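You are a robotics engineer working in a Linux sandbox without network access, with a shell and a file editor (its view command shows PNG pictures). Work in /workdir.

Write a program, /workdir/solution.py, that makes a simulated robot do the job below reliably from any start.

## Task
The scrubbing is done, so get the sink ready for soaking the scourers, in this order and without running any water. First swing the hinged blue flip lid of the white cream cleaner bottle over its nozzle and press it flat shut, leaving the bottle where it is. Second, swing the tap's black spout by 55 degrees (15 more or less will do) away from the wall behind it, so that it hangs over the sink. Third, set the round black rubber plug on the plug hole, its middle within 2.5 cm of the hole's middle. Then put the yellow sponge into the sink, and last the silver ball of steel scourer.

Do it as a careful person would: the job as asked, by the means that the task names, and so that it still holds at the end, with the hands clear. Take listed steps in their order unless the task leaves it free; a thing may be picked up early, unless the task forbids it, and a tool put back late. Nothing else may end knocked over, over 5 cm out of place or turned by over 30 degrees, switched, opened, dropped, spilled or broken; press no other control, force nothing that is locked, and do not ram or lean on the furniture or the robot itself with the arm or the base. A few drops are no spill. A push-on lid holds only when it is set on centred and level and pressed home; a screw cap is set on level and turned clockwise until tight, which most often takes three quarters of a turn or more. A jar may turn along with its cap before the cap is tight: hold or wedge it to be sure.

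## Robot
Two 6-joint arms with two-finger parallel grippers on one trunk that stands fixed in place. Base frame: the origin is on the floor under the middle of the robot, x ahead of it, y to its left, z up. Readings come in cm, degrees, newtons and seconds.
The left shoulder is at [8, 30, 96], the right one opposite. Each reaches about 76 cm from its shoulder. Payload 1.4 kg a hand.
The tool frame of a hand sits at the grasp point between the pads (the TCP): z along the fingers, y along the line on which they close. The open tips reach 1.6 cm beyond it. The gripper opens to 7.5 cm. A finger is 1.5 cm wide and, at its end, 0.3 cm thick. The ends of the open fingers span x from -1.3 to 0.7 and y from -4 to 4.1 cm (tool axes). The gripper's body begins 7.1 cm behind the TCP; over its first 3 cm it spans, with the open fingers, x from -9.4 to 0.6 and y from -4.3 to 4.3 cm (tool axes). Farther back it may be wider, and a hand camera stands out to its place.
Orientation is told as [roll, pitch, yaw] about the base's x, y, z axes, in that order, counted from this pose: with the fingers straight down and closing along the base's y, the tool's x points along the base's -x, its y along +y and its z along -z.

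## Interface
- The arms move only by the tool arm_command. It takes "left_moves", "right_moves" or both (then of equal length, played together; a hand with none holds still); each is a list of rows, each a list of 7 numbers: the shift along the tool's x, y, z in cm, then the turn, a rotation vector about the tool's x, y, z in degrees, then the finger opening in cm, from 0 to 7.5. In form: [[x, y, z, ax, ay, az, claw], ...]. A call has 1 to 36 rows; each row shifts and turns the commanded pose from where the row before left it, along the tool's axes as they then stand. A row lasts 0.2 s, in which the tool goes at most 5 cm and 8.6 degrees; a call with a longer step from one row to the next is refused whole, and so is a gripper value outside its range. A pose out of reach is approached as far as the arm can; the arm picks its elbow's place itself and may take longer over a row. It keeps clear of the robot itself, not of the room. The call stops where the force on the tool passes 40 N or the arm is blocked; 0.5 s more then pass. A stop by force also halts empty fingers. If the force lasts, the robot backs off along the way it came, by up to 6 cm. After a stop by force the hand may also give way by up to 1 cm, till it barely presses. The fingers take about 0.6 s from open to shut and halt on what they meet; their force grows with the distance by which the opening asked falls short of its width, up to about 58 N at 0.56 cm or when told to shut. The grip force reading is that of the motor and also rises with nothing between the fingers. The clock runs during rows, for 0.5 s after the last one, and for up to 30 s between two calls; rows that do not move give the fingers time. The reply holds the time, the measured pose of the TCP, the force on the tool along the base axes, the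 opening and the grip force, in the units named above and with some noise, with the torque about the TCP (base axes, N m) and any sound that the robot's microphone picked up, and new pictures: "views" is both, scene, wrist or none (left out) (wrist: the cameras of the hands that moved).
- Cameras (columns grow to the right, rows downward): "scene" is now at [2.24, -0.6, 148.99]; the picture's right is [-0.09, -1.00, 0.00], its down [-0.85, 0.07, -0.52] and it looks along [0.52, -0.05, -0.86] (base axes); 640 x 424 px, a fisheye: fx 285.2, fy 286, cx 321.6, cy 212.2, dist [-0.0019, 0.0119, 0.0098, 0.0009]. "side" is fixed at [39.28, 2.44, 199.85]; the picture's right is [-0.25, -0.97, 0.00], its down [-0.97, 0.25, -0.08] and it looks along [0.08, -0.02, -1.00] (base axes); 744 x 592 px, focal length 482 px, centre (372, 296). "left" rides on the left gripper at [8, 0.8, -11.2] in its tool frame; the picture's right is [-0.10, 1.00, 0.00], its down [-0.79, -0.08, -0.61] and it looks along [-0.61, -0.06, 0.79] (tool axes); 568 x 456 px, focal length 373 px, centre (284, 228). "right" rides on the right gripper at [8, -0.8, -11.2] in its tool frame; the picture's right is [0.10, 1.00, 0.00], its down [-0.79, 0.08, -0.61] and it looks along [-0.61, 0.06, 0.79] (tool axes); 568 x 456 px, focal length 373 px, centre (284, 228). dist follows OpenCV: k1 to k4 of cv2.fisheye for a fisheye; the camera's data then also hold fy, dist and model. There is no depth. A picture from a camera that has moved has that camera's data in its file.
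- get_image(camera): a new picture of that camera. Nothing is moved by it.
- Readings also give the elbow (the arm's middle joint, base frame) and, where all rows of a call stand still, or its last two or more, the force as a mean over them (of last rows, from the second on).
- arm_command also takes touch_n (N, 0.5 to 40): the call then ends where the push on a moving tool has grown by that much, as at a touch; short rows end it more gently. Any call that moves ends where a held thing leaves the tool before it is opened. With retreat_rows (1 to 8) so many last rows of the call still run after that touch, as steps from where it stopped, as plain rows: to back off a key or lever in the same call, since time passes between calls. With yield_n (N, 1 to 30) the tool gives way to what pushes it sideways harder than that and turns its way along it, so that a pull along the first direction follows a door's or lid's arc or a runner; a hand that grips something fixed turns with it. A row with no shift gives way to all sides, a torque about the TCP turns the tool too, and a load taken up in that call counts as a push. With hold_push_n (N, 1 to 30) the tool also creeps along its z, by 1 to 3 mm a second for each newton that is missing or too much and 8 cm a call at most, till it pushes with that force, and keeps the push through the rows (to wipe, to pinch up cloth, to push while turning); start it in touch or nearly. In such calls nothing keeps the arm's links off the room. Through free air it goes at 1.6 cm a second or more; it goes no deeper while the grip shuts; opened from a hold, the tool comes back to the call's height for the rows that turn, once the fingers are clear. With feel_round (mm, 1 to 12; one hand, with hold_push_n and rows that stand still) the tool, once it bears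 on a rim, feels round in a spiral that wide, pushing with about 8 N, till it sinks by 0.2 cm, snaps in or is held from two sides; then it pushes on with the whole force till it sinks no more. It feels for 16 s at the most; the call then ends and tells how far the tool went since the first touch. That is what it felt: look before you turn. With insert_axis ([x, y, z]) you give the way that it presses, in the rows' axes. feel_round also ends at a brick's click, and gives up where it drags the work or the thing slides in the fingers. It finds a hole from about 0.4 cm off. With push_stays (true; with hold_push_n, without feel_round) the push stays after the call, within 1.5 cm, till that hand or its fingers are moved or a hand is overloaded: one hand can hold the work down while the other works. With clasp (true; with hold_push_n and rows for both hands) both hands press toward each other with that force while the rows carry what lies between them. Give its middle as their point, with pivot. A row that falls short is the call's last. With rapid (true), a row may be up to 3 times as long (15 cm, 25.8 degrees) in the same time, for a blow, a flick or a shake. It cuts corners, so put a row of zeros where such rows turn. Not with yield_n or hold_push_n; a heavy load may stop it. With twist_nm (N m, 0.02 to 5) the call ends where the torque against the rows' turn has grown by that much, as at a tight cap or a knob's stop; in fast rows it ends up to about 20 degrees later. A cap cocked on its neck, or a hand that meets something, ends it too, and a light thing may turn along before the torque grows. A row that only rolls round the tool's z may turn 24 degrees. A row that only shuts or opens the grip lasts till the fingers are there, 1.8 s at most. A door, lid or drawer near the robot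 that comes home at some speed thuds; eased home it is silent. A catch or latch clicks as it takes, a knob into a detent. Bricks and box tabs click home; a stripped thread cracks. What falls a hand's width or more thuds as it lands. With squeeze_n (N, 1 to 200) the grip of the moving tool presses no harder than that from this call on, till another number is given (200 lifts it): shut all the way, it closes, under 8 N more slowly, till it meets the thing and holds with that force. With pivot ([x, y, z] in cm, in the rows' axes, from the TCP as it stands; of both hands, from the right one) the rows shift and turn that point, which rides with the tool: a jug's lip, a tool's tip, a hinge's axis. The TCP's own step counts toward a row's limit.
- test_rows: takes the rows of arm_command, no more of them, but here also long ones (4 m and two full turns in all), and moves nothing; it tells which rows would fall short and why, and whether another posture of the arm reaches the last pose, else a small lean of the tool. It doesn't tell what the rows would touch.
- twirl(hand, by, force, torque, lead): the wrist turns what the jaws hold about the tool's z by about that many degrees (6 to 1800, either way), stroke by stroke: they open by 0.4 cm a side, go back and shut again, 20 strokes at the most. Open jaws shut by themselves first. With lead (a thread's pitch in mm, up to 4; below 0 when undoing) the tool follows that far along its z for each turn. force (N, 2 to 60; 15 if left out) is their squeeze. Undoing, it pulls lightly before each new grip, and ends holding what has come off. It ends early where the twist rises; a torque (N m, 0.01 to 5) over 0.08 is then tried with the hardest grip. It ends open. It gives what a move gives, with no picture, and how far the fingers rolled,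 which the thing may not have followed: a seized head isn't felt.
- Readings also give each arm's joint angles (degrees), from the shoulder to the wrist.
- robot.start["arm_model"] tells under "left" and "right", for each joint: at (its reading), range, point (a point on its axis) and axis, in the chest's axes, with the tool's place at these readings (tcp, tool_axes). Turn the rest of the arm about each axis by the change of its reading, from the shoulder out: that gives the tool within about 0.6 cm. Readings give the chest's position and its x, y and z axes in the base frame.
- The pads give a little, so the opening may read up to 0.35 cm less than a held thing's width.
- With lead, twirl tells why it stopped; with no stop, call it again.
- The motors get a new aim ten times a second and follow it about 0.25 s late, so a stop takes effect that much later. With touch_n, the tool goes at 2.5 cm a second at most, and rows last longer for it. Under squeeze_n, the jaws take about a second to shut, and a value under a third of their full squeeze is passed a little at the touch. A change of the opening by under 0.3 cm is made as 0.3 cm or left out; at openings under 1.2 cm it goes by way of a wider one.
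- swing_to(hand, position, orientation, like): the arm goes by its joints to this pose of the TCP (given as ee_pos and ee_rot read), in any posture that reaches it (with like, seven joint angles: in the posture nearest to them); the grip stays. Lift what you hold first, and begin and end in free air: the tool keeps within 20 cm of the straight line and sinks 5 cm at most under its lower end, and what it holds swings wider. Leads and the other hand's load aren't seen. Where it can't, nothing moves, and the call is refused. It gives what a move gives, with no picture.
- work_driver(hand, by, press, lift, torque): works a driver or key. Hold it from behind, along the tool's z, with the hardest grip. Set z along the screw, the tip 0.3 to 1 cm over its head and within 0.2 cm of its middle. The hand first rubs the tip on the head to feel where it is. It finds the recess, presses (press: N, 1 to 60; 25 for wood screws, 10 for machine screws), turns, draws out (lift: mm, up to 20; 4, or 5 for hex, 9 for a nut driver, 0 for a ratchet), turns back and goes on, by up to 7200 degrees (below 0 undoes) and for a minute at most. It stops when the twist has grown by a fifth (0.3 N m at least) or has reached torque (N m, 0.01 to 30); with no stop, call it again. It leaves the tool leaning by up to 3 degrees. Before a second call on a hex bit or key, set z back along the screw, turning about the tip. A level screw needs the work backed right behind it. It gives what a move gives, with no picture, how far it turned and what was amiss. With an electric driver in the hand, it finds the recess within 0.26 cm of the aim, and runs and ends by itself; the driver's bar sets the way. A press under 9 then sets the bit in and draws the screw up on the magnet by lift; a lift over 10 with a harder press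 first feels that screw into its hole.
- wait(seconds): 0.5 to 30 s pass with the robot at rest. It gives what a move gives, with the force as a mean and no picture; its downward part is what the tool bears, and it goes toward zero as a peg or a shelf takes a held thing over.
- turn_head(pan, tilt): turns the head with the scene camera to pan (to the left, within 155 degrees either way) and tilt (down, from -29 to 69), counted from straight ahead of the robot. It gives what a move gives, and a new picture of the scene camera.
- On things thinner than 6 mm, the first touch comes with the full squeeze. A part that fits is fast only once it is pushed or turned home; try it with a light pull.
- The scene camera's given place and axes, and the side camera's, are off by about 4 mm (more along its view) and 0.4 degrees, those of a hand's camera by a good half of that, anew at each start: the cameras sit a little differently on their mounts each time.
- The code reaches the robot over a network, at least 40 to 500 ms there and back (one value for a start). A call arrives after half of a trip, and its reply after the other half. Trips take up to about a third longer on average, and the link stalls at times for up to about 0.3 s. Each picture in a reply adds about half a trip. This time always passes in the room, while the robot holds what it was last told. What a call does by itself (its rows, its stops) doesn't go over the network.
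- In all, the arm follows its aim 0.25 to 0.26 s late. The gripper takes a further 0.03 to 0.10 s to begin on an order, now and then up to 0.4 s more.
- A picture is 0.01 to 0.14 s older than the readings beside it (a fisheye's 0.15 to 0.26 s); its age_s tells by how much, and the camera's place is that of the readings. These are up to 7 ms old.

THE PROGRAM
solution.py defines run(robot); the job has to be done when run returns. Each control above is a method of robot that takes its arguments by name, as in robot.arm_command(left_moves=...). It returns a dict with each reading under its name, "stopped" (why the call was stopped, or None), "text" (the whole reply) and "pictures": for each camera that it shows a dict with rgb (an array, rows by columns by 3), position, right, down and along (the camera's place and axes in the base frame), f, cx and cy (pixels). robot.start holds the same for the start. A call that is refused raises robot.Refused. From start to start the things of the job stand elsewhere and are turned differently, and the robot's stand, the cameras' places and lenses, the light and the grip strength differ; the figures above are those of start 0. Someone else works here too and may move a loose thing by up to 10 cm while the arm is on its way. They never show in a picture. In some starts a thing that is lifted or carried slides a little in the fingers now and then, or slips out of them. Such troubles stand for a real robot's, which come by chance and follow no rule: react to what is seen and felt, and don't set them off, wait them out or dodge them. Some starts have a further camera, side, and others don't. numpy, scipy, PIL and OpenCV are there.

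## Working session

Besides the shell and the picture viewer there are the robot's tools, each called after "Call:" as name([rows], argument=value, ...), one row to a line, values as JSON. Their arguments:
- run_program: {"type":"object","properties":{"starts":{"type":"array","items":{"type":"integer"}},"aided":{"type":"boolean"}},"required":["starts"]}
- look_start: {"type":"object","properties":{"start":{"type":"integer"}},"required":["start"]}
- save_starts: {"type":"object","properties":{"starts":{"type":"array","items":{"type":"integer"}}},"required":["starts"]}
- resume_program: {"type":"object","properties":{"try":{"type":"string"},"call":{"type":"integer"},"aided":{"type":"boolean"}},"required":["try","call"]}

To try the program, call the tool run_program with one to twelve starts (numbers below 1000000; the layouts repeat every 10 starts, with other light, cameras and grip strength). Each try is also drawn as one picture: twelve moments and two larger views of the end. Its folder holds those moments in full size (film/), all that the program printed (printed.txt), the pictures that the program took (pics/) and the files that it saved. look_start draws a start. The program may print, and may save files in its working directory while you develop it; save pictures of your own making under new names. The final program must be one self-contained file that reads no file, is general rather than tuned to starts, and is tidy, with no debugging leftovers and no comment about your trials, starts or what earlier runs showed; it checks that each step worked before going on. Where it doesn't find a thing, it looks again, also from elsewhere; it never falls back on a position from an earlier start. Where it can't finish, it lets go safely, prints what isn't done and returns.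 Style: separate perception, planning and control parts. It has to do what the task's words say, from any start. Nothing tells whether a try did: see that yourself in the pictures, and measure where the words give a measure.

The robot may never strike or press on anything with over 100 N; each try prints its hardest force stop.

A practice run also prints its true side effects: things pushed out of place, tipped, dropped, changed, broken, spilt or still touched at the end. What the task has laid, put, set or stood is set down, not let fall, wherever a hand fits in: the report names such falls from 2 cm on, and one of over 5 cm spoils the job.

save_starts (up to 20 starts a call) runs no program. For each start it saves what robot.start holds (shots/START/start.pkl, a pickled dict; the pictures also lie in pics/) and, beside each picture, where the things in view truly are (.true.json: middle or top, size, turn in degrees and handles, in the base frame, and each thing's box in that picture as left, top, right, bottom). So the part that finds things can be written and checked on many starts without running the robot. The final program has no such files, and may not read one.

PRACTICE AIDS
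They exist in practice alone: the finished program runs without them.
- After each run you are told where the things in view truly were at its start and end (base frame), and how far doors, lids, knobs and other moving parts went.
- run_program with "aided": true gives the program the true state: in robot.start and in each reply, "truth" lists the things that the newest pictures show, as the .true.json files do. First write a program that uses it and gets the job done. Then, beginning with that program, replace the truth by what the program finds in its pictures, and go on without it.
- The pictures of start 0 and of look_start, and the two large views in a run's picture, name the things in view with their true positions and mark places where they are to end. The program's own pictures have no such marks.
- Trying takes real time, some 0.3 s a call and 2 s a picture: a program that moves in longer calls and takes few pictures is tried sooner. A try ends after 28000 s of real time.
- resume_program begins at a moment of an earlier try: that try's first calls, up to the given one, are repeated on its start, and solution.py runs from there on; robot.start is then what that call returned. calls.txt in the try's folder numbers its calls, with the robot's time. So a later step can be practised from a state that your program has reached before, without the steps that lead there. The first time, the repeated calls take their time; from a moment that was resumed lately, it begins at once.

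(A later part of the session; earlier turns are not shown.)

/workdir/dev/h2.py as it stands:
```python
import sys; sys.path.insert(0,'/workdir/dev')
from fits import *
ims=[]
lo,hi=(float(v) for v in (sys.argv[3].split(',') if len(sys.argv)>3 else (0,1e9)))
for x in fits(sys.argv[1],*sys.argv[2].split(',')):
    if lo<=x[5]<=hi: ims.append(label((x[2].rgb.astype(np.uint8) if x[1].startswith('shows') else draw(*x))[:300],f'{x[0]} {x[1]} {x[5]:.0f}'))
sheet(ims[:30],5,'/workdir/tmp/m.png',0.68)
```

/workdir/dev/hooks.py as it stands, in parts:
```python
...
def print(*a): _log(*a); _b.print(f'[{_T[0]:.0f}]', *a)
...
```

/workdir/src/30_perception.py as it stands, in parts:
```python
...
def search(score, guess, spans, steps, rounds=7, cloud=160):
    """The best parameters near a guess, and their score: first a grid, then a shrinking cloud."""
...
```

Call:
run_program(starts=[148,150,151,152,153,154,155,156,157,159])

```text
start 148: the program ran to its end; ended at 271 s after 111 calls; force stops 0; side effects: none; picture: runs/026_start148/film.png
truly, at the start (base frame, cm): cream cleaner flip lid middle [49.8, 16.5, 108.2], turned to 120.0 degrees (shut 0.0, open 150.0); tap spout middle [82.8, -22.4, 110.6], turned to 55.0 degrees (shut -100.0, open 60.0); sink plug middle [50.9, 0.4, 87.5], turned -23.0 degrees; plug hole top [61.5, -28.8, 71.8], turned -90.0 degrees; sponge middle [63.3, 3.6, 88.0]; sink top [63.8, -28.8, 72.4], turned -90.0 degrees; steel scourer middle [42.5, 4.5, 87.7]; oven knob middle [33.7, 32.5, 79.0], turned to 0.0 degrees (shut 0.0, open 240.0); cream cleaner middle [46.5, 16.5, 96.3], turned -90.0 degrees; small burner cap middle [50.5, 39.9, 86.4], turned -90.0 degrees; pan support middle [50.5, 39.9, 86.2],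 turned -90.0 degrees; back right ring knob middle [33.7, 56.5, 79.0], turned to 0.0 degrees (shut 0.0, open 160.0); front right ring knob middle [33.7, 64.0, 79.0], turned to 0.0 degrees (shut 0.0, open 160.0); sponge cloth middle [63.1, 2.6, 86.5], its own corners [[57.5, 11.7, 86.2], [56.9, -6.2, 86.2], [57.7, -6.0, 86.6], [58.3, 11.8, 86.6]], 53% lying open; right sink cupboard door middle [37.3, -34.8, 46.4], turned to 0.0 degrees (shut 0.0, open 88.0); tap lever middle [79.9, -15.3, 96.1], turned to 0.0 degrees (shut 0.0, open 30.0)
truly, at the end (base frame, cm): cream cleaner flip lid middle [46.5, 16.5, 107.0], turned to -0.0 degrees (shut 0.0, open 150.0); tap spout middle [74.6, -17.0, 110.6], turned to 3.6 degrees (shut -100.0, open 60.0); sink plug middle [61.2, -29.0, 73.7], turned 0.0 degrees; plug hole top [61.5, -28.8, 71.8], turned -90.0 degrees; sponge middle [71.0, -22.0, 73.6]; sink top [63.8, -28.8, 72.4], turned -90.0 degrees; steel scourer middle [68.1, -36.9, 74.1]; small burner cap middle [50.5, 39.9, 86.4], turned -90.0 degrees; pan support middle [50.5, 39.9, 86.2], turned -90.0 degrees; oven knob middle [33.7, 32.5, 79.0], turned to 0.0 degrees (shut 0.0, open 240.0); cream cleaner middle [46.5, 16.5, 96.3], turned -90.0 degrees; back right ring knob middle [33.7, 56.5, 79.0], turned to 0.0 degrees (shut 0.0, open 160.0); front right ring knob middle [33.7, 64.0, 79.0], turned to 0.0 degrees (shut 0.0, open 160.0); large burner cap middle [50.5, 70.9, 86.4], turned -90.0 degrees; pan support middle [50.5, 70.9, 86.2], turned -90.0 degrees; front left ring knob middle [33.7, 71.5, 79.0], turned to 0.0 degrees (shut 0.0, open 160.0)
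truly, parts that move: cream cleaner flip lid turns from 0 (shut) to 150 (open) degrees: 120 at the start, -0 to 120 on the way, -0 at the end; tap spout turns from -100 (shut) to 60 (open) degrees: 55 at the start, 3.6 to 55 on the way, 3.6 at the end; oven knob turns from 0 (shut) to 240 (open) degrees: 0 at the start, 0 to 0 on the way, 0 at the end; back right ring knob turns from 0 (shut) to 160 (open) degrees: 0 at the start, 0 to 0 on the way, 0 at the end; front right ring knob turns from 0 (shut) to 160 (open) degrees: 0 at the start, 0 to 0 on the way, 0 at the end; right sink cupboard door turns from 0 (shut) to 88 (open) degrees: 0 at the start, 0 to 0 on the way, 0 at the end; tap lever turns from 0 (shut) to 30 (open) degrees: 0 at the start, 0 to 0 on the way, 0 at the end; front left ring knob turns from 0 (shut) to 160 (open) degrees: 0 at the start, 0 to 0 on the way, 0 at the end
[266] All done.

start 150: the program ran to its end; ended at 304 s after 111 calls; force stops 0; side effects: none; picture: runs/026_start150/film.png
truly, at the start (base frame, cm): cream cleaner flip lid middle [44.9, 21.5, 108.2], turned to 120.0 degrees (shut 0.0, open 150.0); tap spout middle [77.8, -17.4, 110.6], turned to 55.0 degrees (shut -100.0, open 60.0); sink plug middle [40.7, 0.8, 87.5], turned -100.0 degrees; plug hole top [56.5, -23.7, 71.8], turned -90.0 degrees; sponge middle [58.3, 8.6, 88.0]; sink top [58.8, -23.8, 72.4], turned -90.0 degrees; steel scourer middle [37.5, 9.5, 87.7]; cream cleaner middle [41.5, 21.5, 96.3], turned -91.0 degrees; pan support middle [45.5, 44.9, 86.2], turned -90.0 degrees; sponge cloth middle [58.1, 7.6, 86.5], its own corners [[52.5, 16.7, 86.2], [51.9, -1.2, 86.2], [52.7, -1.0, 86.6], [53.3, 16.8, 86.6]], 53%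 lying open; oven knob middle [28.7, 37.5, 79.0], turned to 0.0 degrees (shut 0.0, open 240.0); belly pot middle [71.0, 44.9, 92.7], turned -138.0 degrees; pan support middle [71.0, 44.9, 86.2], turned -90.0 degrees; pot lid middle [71.0, 44.9, 99.5], turned -90.0 degrees; back right ring knob middle [28.7, 61.5, 79.0], turned to 0.0 degrees (shut 0.0, open 160.0); cutlery holder middle [84.1, 10.4, 92.7], turned -93.0 degrees
truly, at the end (base frame, cm): cream cleaner flip lid middle [41.5, 21.5, 107.0], turned to -0.0 degrees (shut 0.0, open 150.0); tap spout middle [69.3, -11.3, 110.6], turned to -0.2 degrees (shut -100.0, open 60.0); sink plug middle [56.2, -23.6, 73.7], turned -95.0 degrees; plug hole top [56.5, -23.7, 71.8], turned -90.0 degrees; sponge middle [66.2, -14.5, 73.9]; sink top [58.8, -23.8, 72.4], turned -90.0 degrees; steel scourer middle [62.4, -31.9, 74.1]; small burner cap middle [45.5, 44.9, 86.4], turned -90.0 degrees; pan support middle [45.5, 44.9, 86.2], turned -90.0 degrees; cream cleaner middle [41.5, 21.5, 96.3], turned -91.0 degrees; oven knob middle [28.7, 37.5, 79.0], turned to 0.0 degrees (shut 0.0, open 240.0); back right ring knob middle [28.7, 61.5, 79.0], turned to 0.0 degrees (shut 0.0, open 160.0); front right ring knob middle [28.7, 69.0, 79.0], turned to 0.0 degrees (shut 0.0, open 160.0); pot lid middle [71.0, 44.9, 99.5], turned -90.0 degrees; belly pot middle [71.0, 44.9, 92.7], turned -138.0 degrees; pan support middle [45.5, 75.9, 86.2], turned -90.0 degrees
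truly, parts that move: cream cleaner flip lid turns from 0 (shut) to 150 (open) degrees: 120 at the start, -0 to 120 on the way, -0 at the end; tap spout turns from -100 (shut) to 60 (open) degrees: 55 at the start, -0.2 to 55 on the way, -0.2 at the end; oven knob turns from 0 (shut) to 240 (open) degrees: 0 at the start, 0 to 0 on the way, 0 at the end; back right ring knob turns from 0 (shut) to 160 (open) degrees: 0 at the start, 0 to 0 on the way, 0 at the end; front right ring knob turns from 0 (shut) to 160 (open) degrees: 0 at the start, 0 to 0 on the way, 0 at the end; tap lever turns from 0 (shut) to 30 (open) degrees: 0 at the start, 0 to 0 on the way, 0 at the end; tap heat knob turns from 0 (shut) to 95 (open) degrees: -0 at the start, -0 to -0 on the way, -0 at the end; hand soap pump slides from 0 (shut) to 11 (open) mm: -0 at the start, -0 to -0 on the way, -0 at the end
[297] All done.

start 151: the program ran to its end; ended at 269 s after 111 calls; force stops 0; side effects: none; picture: runs/026_start151/film.png
truly, at the start (base frame, cm): cream cleaner flip lid middle [45.2, 26.0, 108.2], turned to 120.0 degrees (shut 0.0, open 150.0); tap spout middle [77.8, -12.4, 110.6], turned to 55.0 degrees (shut -100.0, open 60.0); sink plug middle [46.9, 17.3, 87.5], turned -20.0 degrees; plug hole top [56.5, -18.7, 71.8], turned -90.0 degrees; sponge middle [58.3, 13.6, 88.0]; sink top [58.8, -18.8, 72.4], turned -90.0 degrees; steel scourer middle [37.5, 14.5, 87.7]; small burner cap middle [45.5, 49.9, 86.4], turned -90.0 degrees; pan support middle [45.5, 49.9, 86.2], turned -90.0 degrees; oven knob middle [28.7, 42.5, 79.0], turned to 0.0 degrees (shut 0.0, open 240.0); cream cleaner middle [41.9, 26.7, 96.3], turned -103.0 degrees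; belly pot middle [71.0, 49.9, 92.7], turned -138.0 degrees; pan support middle [71.0, 49.9, 86.2], turned -90.0 degrees; sponge cloth middle [58.1, 12.6, 86.5], its own corners [[52.5, 21.7, 86.2], [51.9, 3.8, 86.2], [52.7, 4.0, 86.6], [53.3, 21.8, 86.6]], 53% lying open; pot lid middle [71.0, 49.9, 99.5], turned -90.0 degrees; hand soap bottle middle [79.9, -32.6, 92.1], turned -90.0 degrees
truly, at the end (base frame, cm): cream cleaner flip lid middle [41.9, 26.7, 107.0], turned to -0.0 degrees (shut 0.0, open 150.0); tap spout middle [69.3, -6.5, 110.6], turned to 0.6 degrees (shut -100.0, open 60.0); sink plug middle [54.9, -19.1, 73.9], turned -75.0 degrees; plug hole top [56.5, -18.7, 71.8], turned -90.0 degrees; sponge middle [66.6, -8.7, 74.2]; sink top [58.8, -18.8, 72.4], turned -90.0 degrees; steel scourer middle [61.3, -26.5, 74.1]; cream cleaner middle [41.9, 26.7, 96.3], turned -103.0 degrees; small burner cap middle [45.5, 49.9, 86.4], turned -90.0 degrees; pan support middle [45.5, 49.9, 86.2], turned -90.0 degrees; oven knob middle [28.7, 42.5, 79.0], turned to 0.0 degrees (shut 0.0, open 240.0); back right ring knob middle [28.7, 66.5, 79.0], turned to 0.0 degrees (shut 0.0, open 160.0); pot lid middle [71.0, 49.9, 99.5], turned -90.0 degrees; belly pot middle [71.0, 49.9, 92.7], turned -138.0 degrees; sponge cloth middle [58.0, 12.8, 86.6], its own corners [[52.8, 22.1, 86.2], [51.7, 4.2, 86.2], [52.4, 4.3, 86.6], [53.5, 22.2, 86.6]], 52% lying open
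truly, parts that move: cream cleaner flip lid turns from 0 (shut) to 150 (open) degrees: 120 at the start, -0 to 120 on the way, -0 at the end; tap spout turns from -100 (shut) to 60 (open) degrees: 55 at the start, 0.6 to 55 on the way, 0.6 at the end; oven knob turns from 0 (shut) to 240 (open) degrees: 0 at the start, 0 to 0 on the way, 0 at the end; hand soap pump slides from 0 (shut) to 11 (open) mm: -0 at the start, -0 to -0 on the way, -0 at the end; right sink cupboard door turns from 0 (shut) to 88 (open) degrees: 0 at the start, 0 to 0 on the way, 0 at the end; back right ring knob turns from 0 (shut) to 160 (open) degrees: 0 at the start, 0 to 0 on the way, 0 at the end; tap heat knob turns from 0 (shut) to 95 (open) degrees: -0 at the start, -0 to -0 on the way, -0 at the end; dish spray trigger turns from 0 (shut) to 20 (open) degrees: -0 at the start, -0 to -0 on the way, -0 at the end
[263] All done.

start 152: the program ran to its end; ended at 299 s after 112 calls; force stops 0; side effects: none; picture: runs/026_start152/film.png
truly, at the start (base frame, cm): cream cleaner flip lid middle [49.8, 21.5, 108.2], turned to 120.0 degrees (shut 0.0, open 150.0); tap spout middle [82.8, -17.4, 110.6], turned to 55.0 degrees (shut -100.0, open 60.0); sink plug middle [44.0, 1.4, 87.5], turned -80.0 degrees; plug hole top [61.5, -23.7, 71.8], turned -90.0 degrees; sponge middle [63.3, 8.6, 88.0]; sink top [63.8, -23.8, 72.4], turned -90.0 degrees; steel scourer middle [42.5, 9.5, 87.7]; oven knob middle [33.7, 37.5, 79.0], turned to 0.0 degrees (shut 0.0, open 240.0); cream cleaner middle [46.5, 21.5, 96.3], turned -90.0 degrees; pan support middle [50.5, 44.9, 86.2], turned -90.0 degrees; back right ring knob middle [33.7, 61.5, 79.0], turned to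 0.0 degrees (shut 0.0, open 160.0); sponge cloth middle [63.1, 7.6, 86.5], its own corners [[57.5, 16.7, 86.2], [56.9, -1.2, 86.2], [57.7, -1.0, 86.6], [58.3, 16.8, 86.6]], 53% lying open; right sink cupboard door middle [37.3, -29.8, 46.4], turned to 0.0 degrees (shut 0.0, open 88.0)
truly, at the end (base frame, cm): cream cleaner flip lid middle [46.5, 21.5, 107.0], turned to -0.0 degrees (shut 0.0, open 150.0); tap spout middle [74.3, -11.4, 110.6], turned to -0.2 degrees (shut -100.0, open 60.0); sink plug middle [61.4, -23.6, 73.3], turned -97.0 degrees; plug hole top [61.5, -23.7, 71.8], turned -90.0 degrees; sponge middle [71.7, -14.6, 74.0]; sink top [63.8, -23.8, 72.4], turned -90.0 degrees; steel scourer middle [67.4, -31.8, 74.1]; cream cleaner middle [46.5, 21.5, 96.3], turned -90.0 degrees; small burner cap middle [50.5, 44.9, 86.4], turned -90.0 degrees; pan support middle [50.5, 44.9, 86.2], turned -90.0 degrees; oven knob middle [33.7, 37.5, 79.0], turned to 0.0 degrees (shut 0.0, open 240.0); back right ring knob middle [33.7, 61.5, 79.0], turned to 0.0 degrees (shut 0.0, open 160.0); front right ring knob middle [33.7, 69.0, 79.0], turned to 0.0 degrees (shut 0.0, open 160.0); pan support middle [50.5, 75.9, 86.2], turned -90.0 degrees
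truly, parts that move: cream cleaner flip lid turns from 0 (shut) to 150 (open) degrees: 120 at the start, -0 to 120 on the way, -0 at the end; tap spout turns from -100 (shut) to 60 (open) degrees: 55 at the start, -0.2 to 55 on the way, -0.2 at the end; oven knob turns from 0 (shut) to 240 (open) degrees: 0 at the start, 0 to 0 on the way, 0 at the end; back right ring knob turns from 0 (shut) to 160 (open) degrees: 0 at the start, 0 to 0 on the way, 0 at the end; right sink cupboard door turns from 0 (shut) to 88 (open) degrees: 0 at the start, 0 to 0 on the way, 0 at the end; front right ring knob turns from 0 (shut) to 160 (open) degrees: 0 at the start, 0 to 0 on the way, 0 at the end; tap heat knob turns from 0 (shut) to 95 (open) degrees: -0 at the start, -0 to -0 on the way, -0 at the end; tap lever turns from 0 (shut) to 30 (open) degrees: 0 at the start, 0 to 0 on the way, 0 at the end
[293] All done.

start 153: the program ran to its end; ended at 285 s after 111 calls; force stops 0; side effects: none; picture: runs/026_start153/film.png
truly, at the start (base frame, cm): cream cleaner flip lid middle [49.8, 16.5, 108.2], turned to 120.0 degrees (shut 0.0, open 150.0); tap spout middle [82.8, -22.4, 110.6], turned to 55.0 degrees (shut -100.0, open 60.0); sink plug middle [47.3, -2.0, 87.5], turned 106.0 degrees; plug hole top [61.5, -28.8, 71.8], turned -90.0 degrees; sponge middle [63.3, 3.6, 88.0]; sink top [63.8, -28.8, 72.4], turned -90.0 degrees; steel scourer middle [42.5, 4.5, 87.7]; oven knob middle [33.7, 32.5, 79.0], turned to 0.0 degrees (shut 0.0, open 240.0); pan support middle [50.5, 39.9, 86.2], turned -90.0 degrees; cream cleaner middle [46.5, 16.5, 96.3], turned -90.0 degrees; sponge cloth middle [63.1, 2.6, 86.5], its own corners [[57.5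, 11.7, 86.2], [56.9, -6.2, 86.2], [57.7, -6.0, 86.6], [58.3, 11.8, 86.6]], 53% lying open; pan support middle [76.0, 39.9, 86.2], turned -90.0 degrees; belly pot middle [76.0, 39.9, 92.7], turned -138.0 degrees; pot lid middle [76.0, 39.9, 99.5], turned -90.0 degrees; right sink cupboard door middle [37.3, -34.8, 46.4], turned to 0.0 degrees (shut 0.0, open 88.0); tap lever middle [79.9, -15.3, 96.1], turned to 0.0 degrees (shut 0.0, open 30.0)
truly, at the end (base frame, cm): cream cleaner flip lid middle [46.5, 16.5, 107.0], turned to -0.0 degrees (shut 0.0, open 150.0); tap spout middle [74.4, -16.5, 110.6], turned to 0.8 degrees (shut -100.0, open 60.0); sink plug middle [61.3, -28.8, 73.4], turned 101.0 degrees; plug hole top [61.5, -28.8, 71.8], turned -90.0 degrees; sponge middle [72.0, -20.0, 73.9]; sink top [63.8, -28.8, 72.4], turned -90.0 degrees; steel scourer middle [67.1, -36.7, 74.1]; small burner cap middle [50.5, 39.9, 86.4], turned -90.0 degrees; pan support middle [50.5, 39.9, 86.2], turned -90.0 degrees; oven knob middle [33.7, 32.5, 79.0], turned to 0.0 degrees (shut 0.0, open 240.0); cream cleaner middle [46.5, 16.5, 96.3], turned -90.0 degrees; back right ring knob middle [33.7, 56.5, 79.0], turned to 0.0 degrees (shut 0.0, open 160.0); front right ring knob middle [33.7, 64.0, 79.0], turned to 0.0 degrees (shut 0.0, open 160.0); large burner cap middle [50.5, 70.9, 86.4], turned -90.0 degrees; pan support middle [50.5, 70.9, 86.2], turned -90.0 degrees; front left ring knob middle [33.7, 71.5, 79.0], turned to 0.0 degrees (shut 0.0, open 160.0)
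truly, parts that move: cream cleaner flip lid turns from 0 (shut) to 150 (open) degrees: 120 at the start, -0 to 120 on the way, -0 at the end; tap spout turns from -100 (shut) to 60 (open) degrees: 55 at the start, 0.8 to 55 on the way, 0.8 at the end; oven knob turns from 0 (shut) to 240 (open) degrees: 0 at the start, 0 to 0 on the way, 0 at the end; right sink cupboard door turns from 0 (shut) to 88 (open) degrees: 0 at the start, 0 to 0 on the way, 0 at the end; tap lever turns from 0 (shut) to 30 (open) degrees: 0 at the start, 0 to 0 on the way, 0 at the end; tap heat knob turns from 0 (shut) to 95 (open) degrees: -0 at the start, -0 to -0 on the way, -0 at the end; back right ring knob turns from 0 (shut) to 160 (open) degrees: 0 at the start, 0 to 0 on the way, 0 at the end; front right ring knob turns from 0 (shut) to 160 (open) degrees: 0 at the start, 0 to 0 on the way, 0 at the end
[279] All done.

start 154: the program ran to its end; ended at 274 s after 112 calls; force stops 0; side effects: none; picture: runs/026_start154/film.png
truly, at the start (base frame, cm): cream cleaner flip lid middle [44.8, 21.5, 108.2], turned to 120.0 degrees (shut 0.0, open 150.0); tap spout middle [77.8, -17.4, 110.6], turned to 55.0 degrees (shut -100.0, open 60.0); sink plug middle [48.1, 9.7, 87.5], turned 92.0 degrees; plug hole top [56.5, -23.7, 71.8], turned -90.0 degrees; sponge middle [58.3, 8.6, 88.0]; sink top [58.8, -23.8, 72.4], turned -90.0 degrees; steel scourer middle [37.5, 9.5, 87.7]; cream cleaner middle [41.5, 21.5, 96.3], turned -90.0 degrees; pan support middle [45.5, 44.9, 86.2], turned -90.0 degrees; sponge cloth middle [58.1, 7.6, 86.5], its own corners [[52.5, 16.7, 86.2], [51.9, -1.2, 86.2], [52.7, -1.0, 86.6], [53.3, 16.8, 86.6]], 53% lying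 open; oven knob middle [28.7, 37.5, 79.0], turned to 0.0 degrees (shut 0.0, open 240.0); pan support middle [71.0, 44.9, 86.2], turned -90.0 degrees; belly pot middle [71.0, 44.9, 92.7], turned -138.0 degrees; pot lid middle [71.0, 44.9, 99.5], turned -90.0 degrees; back right ring knob middle [28.7, 61.5, 79.0], turned to 0.0 degrees (shut 0.0, open 160.0); cutlery holder middle [84.1, 10.4, 92.7], turned -93.0 degrees
truly, at the end (base frame, cm): cream cleaner flip lid middle [41.5, 21.5, 107.0], turned to -0.0 degrees (shut 0.0, open 150.0); tap spout middle [69.6, -12.0, 110.6], turned to 3.3 degrees (shut -100.0, open 60.0); sink plug middle [56.0, -24.1, 73.7], turned 103.0 degrees; plug hole top [56.5, -23.7, 71.8], turned -90.0 degrees; sponge middle [66.6, -14.8, 73.9]; sink top [58.8, -23.8, 72.4], turned -90.0 degrees; steel scourer middle [62.4, -32.3, 74.1]; small burner cap middle [45.5, 44.9, 86.4], turned -90.0 degrees; cream cleaner middle [41.5, 21.5, 96.3], turned -90.0 degrees; pan support middle [45.5, 44.9, 86.2], turned -90.0 degrees; oven knob middle [28.7, 37.5, 79.0], turned to 0.0 degrees (shut 0.0, open 240.0); front right ring knob middle [28.7, 69.0, 79.0], turned to 0.0 degrees (shut 0.0, open 160.0); pot lid middle [71.0, 44.9, 99.5], turned -90.0 degrees; belly pot middle [71.0, 44.9, 92.7], turned -138.0 degrees; pan support middle [45.5, 75.9, 86.2], turned -90.0 degrees; pan support middle [71.0, 44.9, 86.2], turned -90.0 degrees
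truly, parts that move: cream cleaner flip lid turns from 0 (shut) to 150 (open) degrees: 120 at the start, -0 to 120 on the way, -0 at the end; tap spout turns from -100 (shut) to 60 (open) degrees: 55 at the start, 3.3 to 55 on the way, 3.3 at the end; oven knob turns from 0 (shut) to 240 (open) degrees: 0 at the start, 0 to 0 on the way, 0 at the end; back right ring knob turns from 0 (shut) to 160 (open) degrees: 0 at the start, 0 to 0 on the way, 0 at the end; front right ring knob turns from 0 (shut) to 160 (open) degrees: 0 at the start, 0 to 0 on the way, 0 at the end; tap lever turns from 0 (shut) to 30 (open) degrees: 0 at the start, 0 to 0 on the way, 0 at the end; hand soap pump slides from 0 (shut) to 11 (open) mm: -0 at the start, -0 to -0 on the way, -0 at the end; tap heat knob turns from 0 (shut) to 95 (open) degrees: -0 at the start, -0 to -0 on the way, -0 at the end
[269] All done.

start 155: the program ran to its end; ended at 285 s after 112 calls; force stops 0; side effects: none; picture: runs/026_start155/film.png
truly, at the start (base frame, cm): cream cleaner flip lid middle [49.8, 16.5, 108.2], turned to 120.0 degrees (shut 0.0, open 150.0); tap spout middle [82.8, -22.4, 110.6], turned to 55.0 degrees (shut -100.0, open 60.0); sink plug middle [52.0, 0.7, 87.5], turned -143.0 degrees; plug hole top [61.5, -28.8, 71.8], turned -90.0 degrees; sponge middle [63.3, 3.6, 88.0]; sink top [63.8, -28.8, 72.4], turned -90.0 degrees; steel scourer middle [42.5, 4.5, 87.7]; oven knob middle [33.7, 32.5, 79.0], turned to 0.0 degrees (shut 0.0, open 240.0); cream cleaner middle [46.5, 16.5, 96.3], turned -90.0 degrees; pan support middle [50.5, 39.9, 86.2], turned -90.0 degrees; back right ring knob middle [33.7, 56.5, 79.0], turned to 0.0 degrees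 (shut 0.0, open 160.0); sponge cloth middle [63.1, 2.6, 86.5], its own corners [[57.5, 11.7, 86.2], [56.9, -6.2, 86.2], [57.7, -6.0, 86.6], [58.3, 11.8, 86.6]], 53% lying open; right sink cupboard door middle [37.3, -34.8, 46.4], turned to 0.0 degrees (shut 0.0, open 88.0); tap lever middle [79.9, -15.3, 96.1], turned to 0.0 degrees (shut 0.0, open 30.0); tap heat knob middle [79.7, -11.0, 92.6], turned to -0.0 degrees (shut 0.0, open 95.0)
truly, at the end (base frame, cm): cream cleaner flip lid middle [46.5, 16.5, 107.0], turned to -0.0 degrees (shut 0.0, open 150.0); tap spout middle [74.6, -17.0, 110.6], turned to 3.3 degrees (shut -100.0, open 60.0); sink plug middle [61.4, -28.9, 73.3], turned -140.0 degrees; plug hole top [61.5, -28.8, 71.8], turned -90.0 degrees; sponge middle [70.8, -20.1, 73.8]; sink top [63.8, -28.8, 72.4], turned -90.0 degrees; steel scourer middle [68.7, -36.8, 74.1]; small burner cap middle [50.5, 39.9, 86.4], turned -90.0 degrees; pan support middle [50.5, 39.9, 86.2], turned -90.0 degrees; oven knob middle [33.7, 32.5, 79.0], turned to 0.0 degrees (shut 0.0, open 240.0); cream cleaner middle [46.5, 16.5, 96.3], turned -90.0 degrees; back right ring knob middle [33.7, 56.5, 79.0], turned to 0.0 degrees (shut 0.0, open 160.0); front right ring knob middle [33.7, 64.0, 79.0], turned to 0.0 degrees (shut 0.0, open 160.0); large burner cap middle [50.5, 70.9, 86.4], turned -90.0 degrees; pan support middle [50.5, 70.9, 86.2], turned -90.0 degrees; front left ring knob middle [33.7, 71.5, 79.0], turned to 0.0 degrees (shut 0.0, open 160.0)
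truly, parts that move: cream cleaner flip lid turns from 0 (shut) to 150 (open) degrees: 120 at the start, -0 to 120 on the way, -0 at the end; tap spout turns from -100 (shut) to 60 (open) degrees: 55 at the start, 3.3 to 55 on the way, 3.3 at the end; oven knob turns from 0 (shut) to 240 (open) degrees: 0 at the start, 0 to 0 on the way, 0 at the end; back right ring knob turns from 0 (shut) to 160 (open) degrees: 0 at the start, 0 to 0 on the way, 0 at the end; right sink cupboard door turns from 0 (shut) to 88 (open) degrees: 0 at the start, 0 to 0 on the way, 0 at the end; tap lever turns from 0 (shut) to 30 (open) degrees: 0 at the start, 0 to 0 on the way, 0 at the end; tap heat knob turns from 0 (shut) to 95 (open) degrees: -0 at the start, -0 to -0 on the way, -0 at the end; front right ring knob turns from 0 (shut) to 160 (open) degrees: 0 at the start, 0 to 0 on the way, 0 at the end
[280] All done.

start 156: the program ran to its end; ended at 302 s after 111 calls; force stops 0; side effects: none; picture: runs/026_start156/film.png
truly, at the start (base frame, cm): cream cleaner flip lid middle [44.8, 26.5, 108.2], turned to 120.0 degrees (shut 0.0, open 150.0); tap spout middle [77.8, -12.4, 110.6], turned to 55.0 degrees (shut -100.0, open 60.0); sink plug middle [47.2, 17.8, 87.5], turned -99.0 degrees; plug hole top [56.5, -18.7, 71.8], turned -90.0 degrees; sponge middle [58.3, 13.6, 88.0]; sink top [58.8, -18.8, 72.4], turned -90.0 degrees; steel scourer middle [37.5, 14.5, 87.7]; small burner cap middle [45.5, 49.9, 86.4], turned -90.0 degrees; pan support middle [45.5, 49.9, 86.2], turned -90.0 degrees; oven knob middle [28.7, 42.5, 79.0], turned to 0.0 degrees (shut 0.0, open 240.0); cream cleaner middle [41.5, 26.5, 96.3], turned -90.0 degrees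; pan support middle [71.0, 49.9, 86.2], turned -90.0 degrees; belly pot middle [71.0, 49.9, 92.7], turned -138.0 degrees; sponge cloth middle [58.1, 12.6, 86.5], its own corners [[52.5, 21.7, 86.2], [51.9, 3.8, 86.2], [52.7, 4.0, 86.6], [53.3, 21.8, 86.6]], 53% lying open; pot lid middle [71.0, 49.9, 99.5], turned -90.0 degrees; hand soap bottle middle [79.9, -32.6, 92.1], turned -90.0 degrees
truly, at the end (base frame, cm): cream cleaner flip lid middle [41.5, 26.5, 107.0], turned to -0.0 degrees (shut 0.0, open 150.0); tap spout middle [69.4, -6.6, 110.6], turned to 1.1 degrees (shut -100.0, open 60.0); sink plug middle [56.0, -18.9, 73.7], turned -119.0 degrees; plug hole top [56.5, -18.7, 71.8], turned -90.0 degrees; sponge middle [66.8, -9.7, 74.0]; sink top [58.8, -18.8, 72.4], turned -90.0 degrees; steel scourer middle [62.7, -27.0, 74.1]; cream cleaner middle [41.5, 26.5, 96.3], turned -90.0 degrees; small burner cap middle [45.5, 49.9, 86.4], turned -90.0 degrees; pan support middle [45.5, 49.9, 86.2], turned -90.0 degrees; oven knob middle [28.7, 42.5, 79.0], turned to 0.0 degrees (shut 0.0, open 240.0); back right ring knob middle [28.7, 66.5, 79.0], turned to 0.0 degrees (shut 0.0, open 160.0); pot lid middle [71.0, 49.9, 99.5], turned -90.0 degrees; belly pot middle [71.0, 49.9, 92.7], turned -138.0 degrees; front right ring knob middle [28.7, 74.0, 79.0], turned to 0.0 degrees (shut 0.0, open 160.0); sponge cloth middle [58.3, 12.9, 86.6], its own corners [[53.4, 22.3, 86.2], [51.6, 4.5, 86.2], [52.4, 4.6, 86.6], [54.2, 22.4, 86.6]], 52% lying open
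truly, parts that move: cream cleaner flip lid turns from 0 (shut) to 150 (open) degrees: 120 at the start, -0 to 120 on the way, -0 at the end; tap spout turns from -100 (shut) to 60 (open) degrees: 55 at the start, 1 to 55 on the way, 1.1 at the end; oven knob turns from 0 (shut) to 240 (open) degrees: 0 at the start, 0 to 0 on the way, 0 at the end; hand soap pump slides from 0 (shut) to 11 (open) mm: -0 at the start, -0 to -0 on the way, -0 at the end; right sink cupboard door turns from 0 (shut) to 88 (open) degrees: 0 at the start, 0 to 0 on the way, 0 at the end; back right ring knob turns from 0 (shut) to 160 (open) degrees: 0 at the start, 0 to 0 on the way, 0 at the end; front right ring knob turns from 0 (shut) to 160 (open) degrees: 0 at the start, 0 to 0 on the way, 0 at the end; tap heat knob turns from 0 (shut) to 95 (open) degrees: -0 at the start, -0 to -0 on the way, -0 at the end
[296] All done.

start 157: the program ran to its end; ended at 278 s after 112 calls; force stops 0; side effects: none; picture: runs/026_start157/film.png
truly, at the start (base frame, cm): cream cleaner flip lid middle [44.8, 21.5, 108.2], turned to 120.0 degrees (shut 0.0, open 150.0); tap spout middle [77.8, -17.4, 110.6], turned to 55.0 degrees (shut -100.0, open 60.0); sink plug middle [39.7, 1.8, 87.5], turned 8.0 degrees; plug hole top [56.5, -23.7, 71.8], turned -90.0 degrees; sponge middle [58.3, 8.6, 88.0]; sink top [58.8, -23.8, 72.4], turned -90.0 degrees; steel scourer middle [37.5, 9.5, 87.7]; cream cleaner middle [41.5, 21.5, 96.3], turned -90.0 degrees; small burner cap middle [45.5, 44.9, 86.4], turned -90.0 degrees; pan support middle [45.5, 44.9, 86.2], turned -90.0 degrees; sponge cloth middle [58.1, 7.6, 86.5], its own corners [[52.5, 16.7, 86.2], [51.9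, -1.2, 86.2], [52.7, -1.0, 86.6], [53.3, 16.8, 86.6]], 53% lying open; oven knob middle [28.7, 37.5, 79.0], turned to 0.0 degrees (shut 0.0, open 240.0); pan support middle [71.0, 44.9, 86.2], turned -90.0 degrees; belly pot middle [71.0, 44.9, 92.7], turned -138.0 degrees; pot lid middle [71.0, 44.9, 99.5], turned -90.0 degrees; back right ring knob middle [28.7, 61.5, 79.0], turned to 0.0 degrees (shut 0.0, open 160.0)
truly, at the end (base frame, cm): cream cleaner flip lid middle [41.5, 21.5, 107.0], turned to -0.0 degrees (shut 0.0, open 150.0); tap spout middle [69.5, -11.7, 110.6], turned to 2.0 degrees (shut -100.0, open 60.0); sink plug middle [56.3, -23.7, 73.3], turned -13.0 degrees; plug hole top [56.5, -23.7, 71.8], turned -90.0 degrees; sponge middle [66.3, -14.4, 74.0]; sink top [58.8, -23.8, 72.4], turned -90.0 degrees; steel scourer middle [63.2, -32.1, 74.1]; small burner cap middle [45.5, 44.9, 86.4], turned -90.0 degrees; cream cleaner middle [41.5, 21.5, 96.3], turned -90.0 degrees; pan support middle [45.5, 44.9, 86.2], turned -90.0 degrees; oven knob middle [28.7, 37.5, 79.0], turned to 0.0 degrees (shut 0.0, open 240.0); back right ring knob middle [28.7, 61.5, 79.0], turned to 0.0 degrees (shut 0.0, open 160.0); front right ring knob middle [28.7, 69.0, 79.0], turned to 0.0 degrees (shut 0.0, open 160.0); pot lid middle [71.0, 44.9, 99.5], turned -90.0 degrees; large burner cap middle [45.5, 75.9, 86.4], turned -90.0 degrees; pan support middle [45.5, 75.9, 86.2], turned -90.0 degrees
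truly, parts that move: cream cleaner flip lid turns from 0 (shut) to 150 (open) degrees: 120 at the start, -0 to 120 on the way, -0 at the end; tap spout turns from -100 (shut) to 60 (open) degrees: 55 at the start, 2 to 55 on the way, 2 at the end; oven knob turns from 0 (shut) to 240 (open) degrees: 0 at the start, 0 to 0 on the way, 0 at the end; back right ring knob turns from 0 (shut) to 160 (open) degrees: 0 at the start, 0 to 0 on the way, 0 at the end; front right ring knob turns from 0 (shut) to 160 (open) degrees: 0 at the start, 0 to 0 on the way, 0 at the end; tap lever turns from 0 (shut) to 30 (open) degrees: 0 at the start, 0 to 0 on the way, 0 at the end; tap heat knob turns from 0 (shut) to 95 (open) degrees: -0 at the start, -0 to -0 on the way, -0 at the end; hand soap pump slides from 0 (shut) to 11 (open) mm: -0 at the start, -0 to -0 on the way, -0 at the end
[273] All done.

start 159: the program ran to its end; ended at 366 s after 117 calls; force stops 0; side effects: none; picture: runs/026_start159/film.png
truly, at the start (base frame, cm): cream cleaner flip lid middle [49.8, 26.5, 108.2], turned to 120.0 degrees (shut 0.0, open 150.0); tap spout middle [82.8, -12.4, 110.6], turned to 55.0 degrees (shut -100.0, open 60.0); sink plug middle [48.6, 9.3, 87.5], turned -105.0 degrees; plug hole top [61.5, -18.7, 71.8], turned -90.0 degrees; sponge middle [63.3, 13.6, 88.0]; sink top [63.8, -18.8, 72.4], turned -90.0 degrees; steel scourer middle [42.5, 14.5, 87.7]; oven knob middle [33.7, 42.5, 79.0], turned to 0.0 degrees (shut 0.0, open 240.0); pan support middle [50.5, 49.9, 86.2], turned -90.0 degrees; cream cleaner middle [46.5, 26.5, 96.3], turned -90.0 degrees; sponge cloth middle [63.1, 12.6, 86.5], its own corners [[57.5, 21.7, 86.2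], [56.9, 3.8, 86.2], [57.7, 4.0, 86.6], [58.3, 21.8, 86.6]], 53% lying open; belly pot middle [76.0, 49.9, 92.7], turned -138.0 degrees; pan support middle [76.0, 49.9, 86.2], turned -90.0 degrees; pot lid middle [76.0, 49.9, 99.5], turned -90.0 degrees; pan support middle [50.5, 80.9, 86.2], turned -90.0 degrees; right sink cupboard door middle [37.3, -24.8, 46.4], turned to 0.0 degrees (shut 0.0, open 88.0)
truly, at the end (base frame, cm): cream cleaner flip lid middle [46.5, 26.5, 107.0], turned to -0.0 degrees (shut 0.0, open 150.0); tap spout middle [74.6, -7.0, 110.6], turned to 3.5 degrees (shut -100.0, open 60.0); sink plug middle [60.8, -18.8, 73.8], turned -100.0 degrees; plug hole top [61.5, -18.7, 71.8], turned -90.0 degrees; sponge middle [63.3, 13.6, 88.0]; sink top [63.8, -18.8, 72.4], turned -90.0 degrees; steel scourer middle [42.5, 14.5, 87.7]; cream cleaner middle [46.5, 26.5, 96.3], turned -90.0 degrees; oven knob middle [33.7, 42.5, 79.0], turned to 0.0 degrees (shut 0.0, open 240.0); small burner cap middle [50.5, 49.9, 86.4], turned -90.0 degrees; pan support middle [50.5, 49.9, 86.2], turned -90.0 degrees; back right ring knob middle [33.7, 66.5, 79.0], turned to 0.0 degrees (shut 0.0, open 160.0); front right ring knob middle [33.7, 74.0, 79.0], turned to 0.0 degrees (shut 0.0, open 160.0)
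truly, parts that move: cream cleaner flip lid turns from 0 (shut) to 150 (open) degrees: 120 at the start, -0 to 120 on the way, -0 at the end; tap spout turns from -100 (shut) to 60 (open) degrees: 55 at the start, 3.5 to 55 on the way, 3.5 at the end; oven knob turns from 0 (shut) to 240 (open) degrees: 0 at the start, 0 to 0 on the way, 0 at the end; right sink cupboard door turns from 0 (shut) to 88 (open) degrees: 0 at the start, 0 to 0 on the way, 0 at the end; back right ring knob turns from 0 (shut) to 160 (open) degrees: 0 at the start, 0 to 0 on the way, 0 at the end; front right ring knob turns from 0 (shut) to 160 (open) degrees: 0 at the start, 0 to 0 on the way, 0 at the end; tap heat knob turns from 0 (shut) to 95 (open) degrees: -0 at the start, -0 to -0 on the way, -0 at the end; tap lever turns from 0 (shut) to 30 (open) degrees: 0 at the start, 0 to 0 on the way, 0 at the end
[187] Starting the step anew: the sponge is no longer where it was
[212] Starting the step anew: the sponge is no longer where it was
[236] Starting the step anew: the sponge is no longer where it was
[260] Starting the step anew: the sponge is no longer where it was
[284] Starting the step anew: the sponge is no longer where it was
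[308] Starting the step anew: the sponge is no longer where it was
[332] Starting the step anew: the sponge is no longer where it was
[358] Starting the step anew: the sponge is no longer where it was
[366] Not done: put the sponge into the sink; put the steel scourer into the sink
```

```bash
cd /workdir && grep -h "sponge\|plan_" runs/026_start159/log.txt | cut -c1-170 | head -24; grep -h "sponge" runs/02[25]_start1[24]9/log.txt runs/019_start119/log.txt runs/025_start14[38]/log.txt | cut -c1-150 | grep -v shows | head -30; python dev/h2.py '026_start159' fit_sponge,find_sponge 170,240
```

```text
  [0] find_sponge -> [63.56 14.77 86.4 ] yaw -0 q=[0.93, 0.92]
  [17] find_sponge -> [63.64 14.74 86.4 ] yaw -1 q=[0.91, 0.9]
  [23] plan_lid -> ('right', np.float64(74.19684047263195), 96) q=[]
  [71] plan_spout -> ('right', 6.372944557059001, 95) q=[]
  [103] plan_drain_view -> [ 59.3  -19.47  79.9   42.72  30.  ] q=[]
  [116] find_sponge -> [63.62 14.73 86.4 ] yaw -1 q=[0.92, 0.91]
  [116] plan_place -> (array([ 61.5 , -17.44,  71.9 ]), 42.72111305820829, 35) q=[]
  [116] plan_transfer -> Grasp(side='right', yaw=43.138758719625265, tilt=36) q=[]
  [139] plan_place -> (array([ 61.5 , -17.44,  71.9 ]), 42.72111305820829, 40) q=[]
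  [167] find_sponge -> [63.64 14.72 86.4 ] yaw -1 q=[0.91, 0.89]
  [167] plan_place -> (array([70.58, -9.02, 72.3 ]), 47.97058562202629, 50) q=[]
  [167] plan_transfer -> Grasp(side='right', yaw=np.float64(51.88745050416409), tilt=57) q=[]
  [176] fit_sponge -> [63.45 13.52 85.33] yaw -1 q=[0.9, 0.91]
  [187] fit_sponge -> [65.48 14.67 85.42] yaw 1 q=[0.9]
Starting the step anew: the sponge is no longer where it was
  [195] find_sponge -> [63.63 14.74 86.4 ] yaw -2 q=[0.91, 0.89]
  [195] plan_place -> (array([70.58, -9.02, 72.3 ]), 47.97058562202629, 50) q=[]
  [195] plan_transfer -> Grasp(side='right', yaw=np.float64(51.412351311971065), tilt=57) q=[]
  [204] fit_sponge -> [63.61 13.83 85.36] yaw -1 q=[0.9, 0.91]
  [212] fit_sponge -> [65.53 14.76 85.41] yaw -2 q=[0.9]
Starting the step anew: the sponge is no longer where it was
  [220] find_sponge -> [63.69 14.75 86.4 ] yaw -0 q=[0.9, 0.89]
  [220] plan_place -> (array([70.58, -9.02, 72.3 ]), 47.97058562202629, 50) q=[]
  [220] plan_transfer -> Grasp(side='right', yaw=np.float64(52.81902287062334), tilt=57) q=[]
  [0] find_sponge -> [63.57 13.41 86.4 ] yaw -0 q=[0.92, 0.91]
  [18] find_sponge -> [64.25 13.38 86.4 ] yaw -180 q=[0.89, 0.89]
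  [131] find_sponge -> [64.29 13.37 86.4 ] yaw -180 q=[0.89, 0.88]
  [188] find_sponge -> [64.22 13.36 86.4 ] yaw -180 q=[0.89, 0.89]
  [198] fit_sponge -> [63.47 13.64 85.49] yaw -2 q=[0.93, 0.92]
  [212] fit_sponge -> [64.02 14.31 85.51] yaw -1 q=[0.93]
  [217] fit_sponge -> [64.49 15.09 85.71] yaw 8 q=[0.82]
  [258] find_sponge -> [70.14 -9.07 72.7 ] yaw 23 F q=[0.75, 0.76]
  [258] find_sponge -> [70.16 -9.09 72.7 ] yaw 22 F q=[0.77, 0.78]
  [311] find_sponge -> [70.14 -9.08 72.7 ] yaw 22 F q=[0.75, 0.76]
  [311] find_sponge -> [70.15 -9.09 72.7 ] yaw 23 F q=[0.77, 0.78]
  [311] find_sponge -> [70.17 -9.06 72.7 ] yaw 22 F q=[0.77, 0.78]
  [311] find_sponge -> [70.17 -9.06 72.7 ] yaw 22 F q=[0.78, 0.79]
  [0] find_sponge -> [63.32 13.38 86.4 ] yaw -0 q=[0.92, 0.91]
  [18] find_sponge -> [63.38 13.36 86.4 ] yaw 0 q=[0.9, 0.88]
  [129] find_sponge -> [63.45 13.41 86.4 ] yaw 0 q=[0.9, 0.89]
  [181] find_sponge -> [63.41 13.4  86.4 ] yaw 0 q=[0.9, 0.88]
  [189] fit_sponge -> [63.56 13.63 85.41] yaw -2 q=[0.92]
  [193] fit_sponge -> [64.25 14.34 85.49] yaw -0 q=[0.92]
  [201] fit_sponge -> [64.62 14.43 85.67] yaw 1 q=[0.9]
Starting the step anew: the fingers have no firm hold of the sponge
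  [221] find_sponge -> [65.37 13.54 86.4 ] yaw 26 q=[0.93, 0.92]
  [230] fit_sponge -> [65.17 14.23 85.87] yaw 26 q=[0.93]
  [235] fit_sponge -> [65.31 14.36 85.92] yaw 27 q=[0.94]
  [239] fit_sponge -> [66.44 14.57 85.92] yaw 29 q=[0.85]
Starting the step anew: the sponge had to be brought nearer to the right hand
  [272] find_sponge -> [55.4   8.34 86.4 ] yaw 16 q=[0.96, 0.94]
  [280] fit_sponge -> [56.01  8.52 84.37] yaw 10 q=[0.97]
  [285] fit_sponge -> [56.47  8.95 84.41] yaw 8 q=[0.96]
  [293] fit_sponge -> [56.47  9.38 84.59] yaw 11 q=[0.96]
```

View /workdir/tmp/m.png

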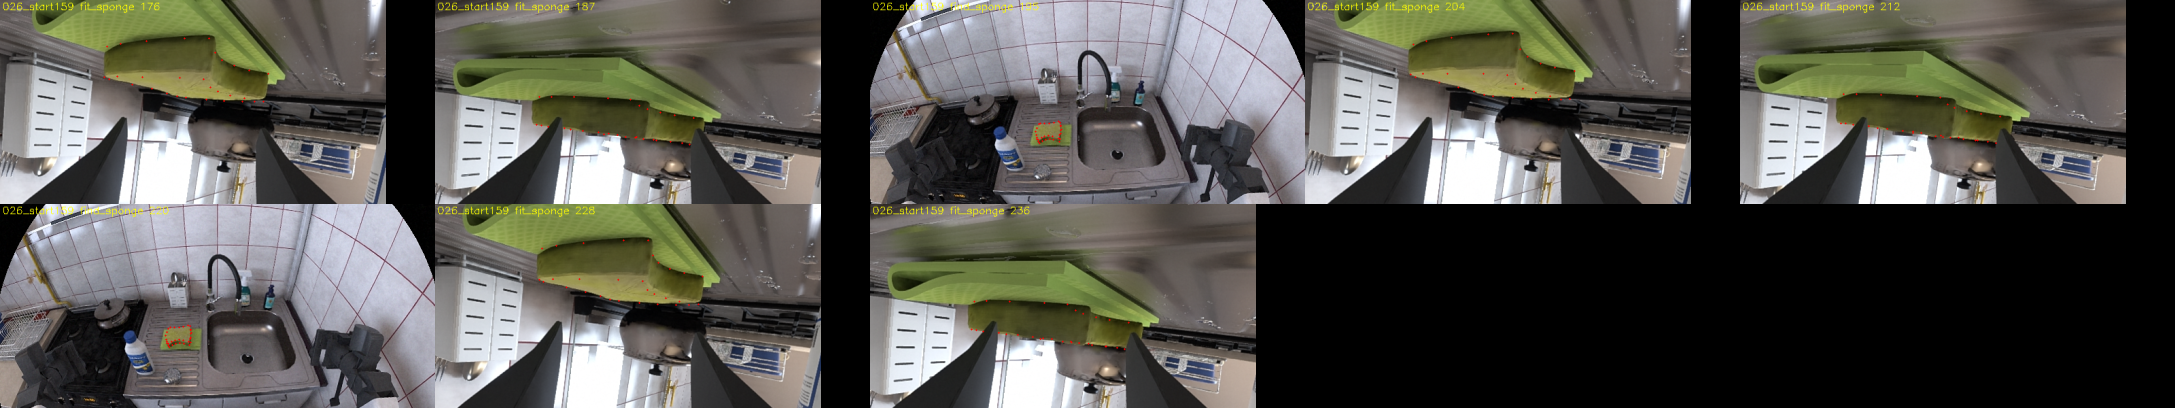

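```bash
cd /workdir && for f in runs/0{18,19,22,24,25,26}_*/log.txt; do echo -n "$(basename $(dirname $f)): "; python - $f <<'E'
import sys,re
L=open(sys.argv[1]).read().split('\n'); out=[]
for i,l in enumerate(L):
    if 'plan_transfer' in l:
        nxt=[m for m in L[i:] if 'fit_' in m]
        if nxt and 'fit_sponge' in nxt[0]:
            g=re.search(r"side='(.).*yaw=(?:np.float64\()?([-\d.]+).*tilt=(\d+)",l)
            P=[[float(v) for v in re.search(r'\[([-\d. ]+)\] yaw',m)[1].split()] for m in nxt[:3] if 'fit_sponge' in m and 'None' not in m]
            if g: out.append(f"{g[1]} {float(g[2]):.0f}/{g[3]} "+' '.join(f"({b[0]-a[0]:.1f},{b[1]-a[1]:.1f},{b[2]-a[2]:.1f})" for a,b in zip(P,P[1:])))
print(' | '.join(out[:3]))
E
done; cat dev/p9.py | head -40
```

```text
018_start100: r 31/42 (0.2,-0.3,0.2) (0.2,0.2,0.0)
018_start103: 
018_start106: r 32/48 (-0.3,-0.0,0.2) (0.4,-0.2,-0.0) | r -28/39 (0.7,0.2,-0.2) (0.0,-0.4,-0.1)
018_start109: 
019_start110: r 31/42 (0.2,-0.1,0.2) (0.6,0.3,0.0)
019_start112: r 30/51 (0.0,0.0,0.1) (0.3,-0.2,0.1) | r 21/51 (-0.6,-0.3,0.3) (0.4,-0.1,0.0) | r 23/54 (-0.3,-0.2,0.2) (0.8,0.2,-0.0)
019_start113: r 42/48 (-0.3,0.1,0.0) (0.2,0.3,-0.1) | r 44/42 (-1.3,-0.9,0.1) (-0.1,-0.0,-0.0)
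019_start116: r 32/51 (-0.2,0.1,0.1) (0.5,-0.1,-0.1) | r 36/48 (0.1,0.3,0.0) (0.5,-0.1,0.1) | r 57/51 (-0.2,-0.2,0.1) (0.1,0.0,-0.0)
019_start119: r 32/54 (0.7,0.7,0.1) (0.4,0.1,0.2) | l 16/36 (0.1,0.1,0.0) (1.1,0.2,0.0) | r 48/39 (0.5,0.4,0.0) (0.0,0.4,0.2)
022_start121: r 17/48 (0.2,-0.5,0.2) (0.6,0.1,0.1) | r 35/51 (0.3,0.2,0.0) (0.6,0.9,0.0)
022_start122: r 33/51 (-0.0,-0.0,0.2) (0.2,-0.3,0.1)
022_start123: r 31/45 (-0.2,-0.0,0.1) (0.1,-0.0,-0.2)
022_start124: r 32/39 (-0.4,-0.1,0.3) (0.3,-0.0,-0.1)
022_start125: r 32/45 (-0.4,0.0,0.2) (0.1,0.3,0.0)
022_start126: r 31/45 (0.1,-0.3,0.1) (0.5,0.2,-0.1) | r 50/45 (-0.2,0.3,0.0) (0.3,0.1,-0.1) | r 46/45 (-0.3,-0.0,0.1) (0.1,0.3,-0.2)
022_start127: r 31/42 (-0.3,-0.1,0.1) (0.2,-0.3,-0.1)
022_start128: r 31/45 (-0.1,0.2,0.2) (0.3,0.2,0.2)
024_start130: r 32/42 (0.2,-0.2,0.1) (0.2,0.1,0.1)
024_start132: r 31/51 (0.1,-0.2,0.1) (0.2,0.1,0.1)
024_start134: 
024_start135: r 32/45 (-0.3,0.2,0.2) (0.2,0.3,-0.0)
024_start137: 
024_start139: r 32/54 (1.1,0.8,0.1) (0.8,1.1,0.2)
025_start141: r 31/48 (0.1,-0.3,0.1) (0.2,-0.0,0.1)
025_start142: r 32/51 (-0.0,-0.0,0.1) (0.3,-0.2,0.0)
025_start143: r 18/45 (-0.8,-0.6,0.1) (0.5,-0.2,-0.1)
025_start144: r 31/39 (-0.3,-0.1,0.1) (0.2,-0.1,-0.0)
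025_start145: r 33/42 (-0.2,0.3,0.2) (0.1,0.4,-0.0)
025_start146: r 33/48 (0.1,-0.2,0.0) (0.3,0.1,-0.0)
025_start147: r 31/42 (-0.2,-0.1,0.0) (0.3,-0.3,-0.1)
025_start148: 
025_start149: r 35/54 (0.5,0.7,0.0) (0.5,0.8,0.2)
026_start148: r 33/42 (-0.2,0.0,0.3) (0.3,0.2,0.2)
026_start150: r 31/42 (-0.2,-0.1,0.2) (0.5,0.1,0.0)
026_start151: r 30/45 (-0.3,-0.4,0.3) (0.4,-0.1,-0.0)
026_start152: r 32/48 (0.0,0.1,0.1) (0.1,-0.7,0.1)
026_start153: r 32/45 (-0.4,-0.2,0.1) (0.2,0.1,-0.1)
026_start154: r 31/42 (-0.1,-0.2,0.2) (0.5,0.2,-0.1)
026_start155: r 31/45 (-0.3,0.1,0.3) (0.1,0.3,-0.0)
026_start156: r 32/48 (-0.3,-0.1,0.1) (0.4,-0.4,-0.0)
026_start157: r 32/39 (-0.5,-0.3,0.1) (0.2,-0.3,-0.1)
026_start159: r 52/57 (2.0,1.2,0.1) (-1.9,-0.8,-0.1) | r 51/57 (1.9,0.9,0.0) (-2.0,-1.0,-0.1) | r 53/57 (1.9,1.3,0.1) (-2.0,-1.3,-0.1)
import sys; sys.path.insert(0,'dev')
from p1 import *
K=kit(1); t=K.things['plug']
for xy in [(50,25),(48,27),(52,25),(48,23),(49,23),(52,28),(55,24)]:
    t.base=np.array([*xy,86.])
    for arm in arms:
        G=S.ranked_grasps(arm,K,t); out=[]
        for g in G[:4]:
            p=S.grasp_pose(t,g); w=S.plan_way(arm,K,S.rest_pose(arm),S.view_pose(p),5.)
            out.append((round(g.yaw),g.tilt,w and len(w),bool(S.plan_place(arm,K,S.Load(t,p),S.spots_for(K,'plug',arm.side)))))
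        print(xy,arm.side,len(G),out)
```

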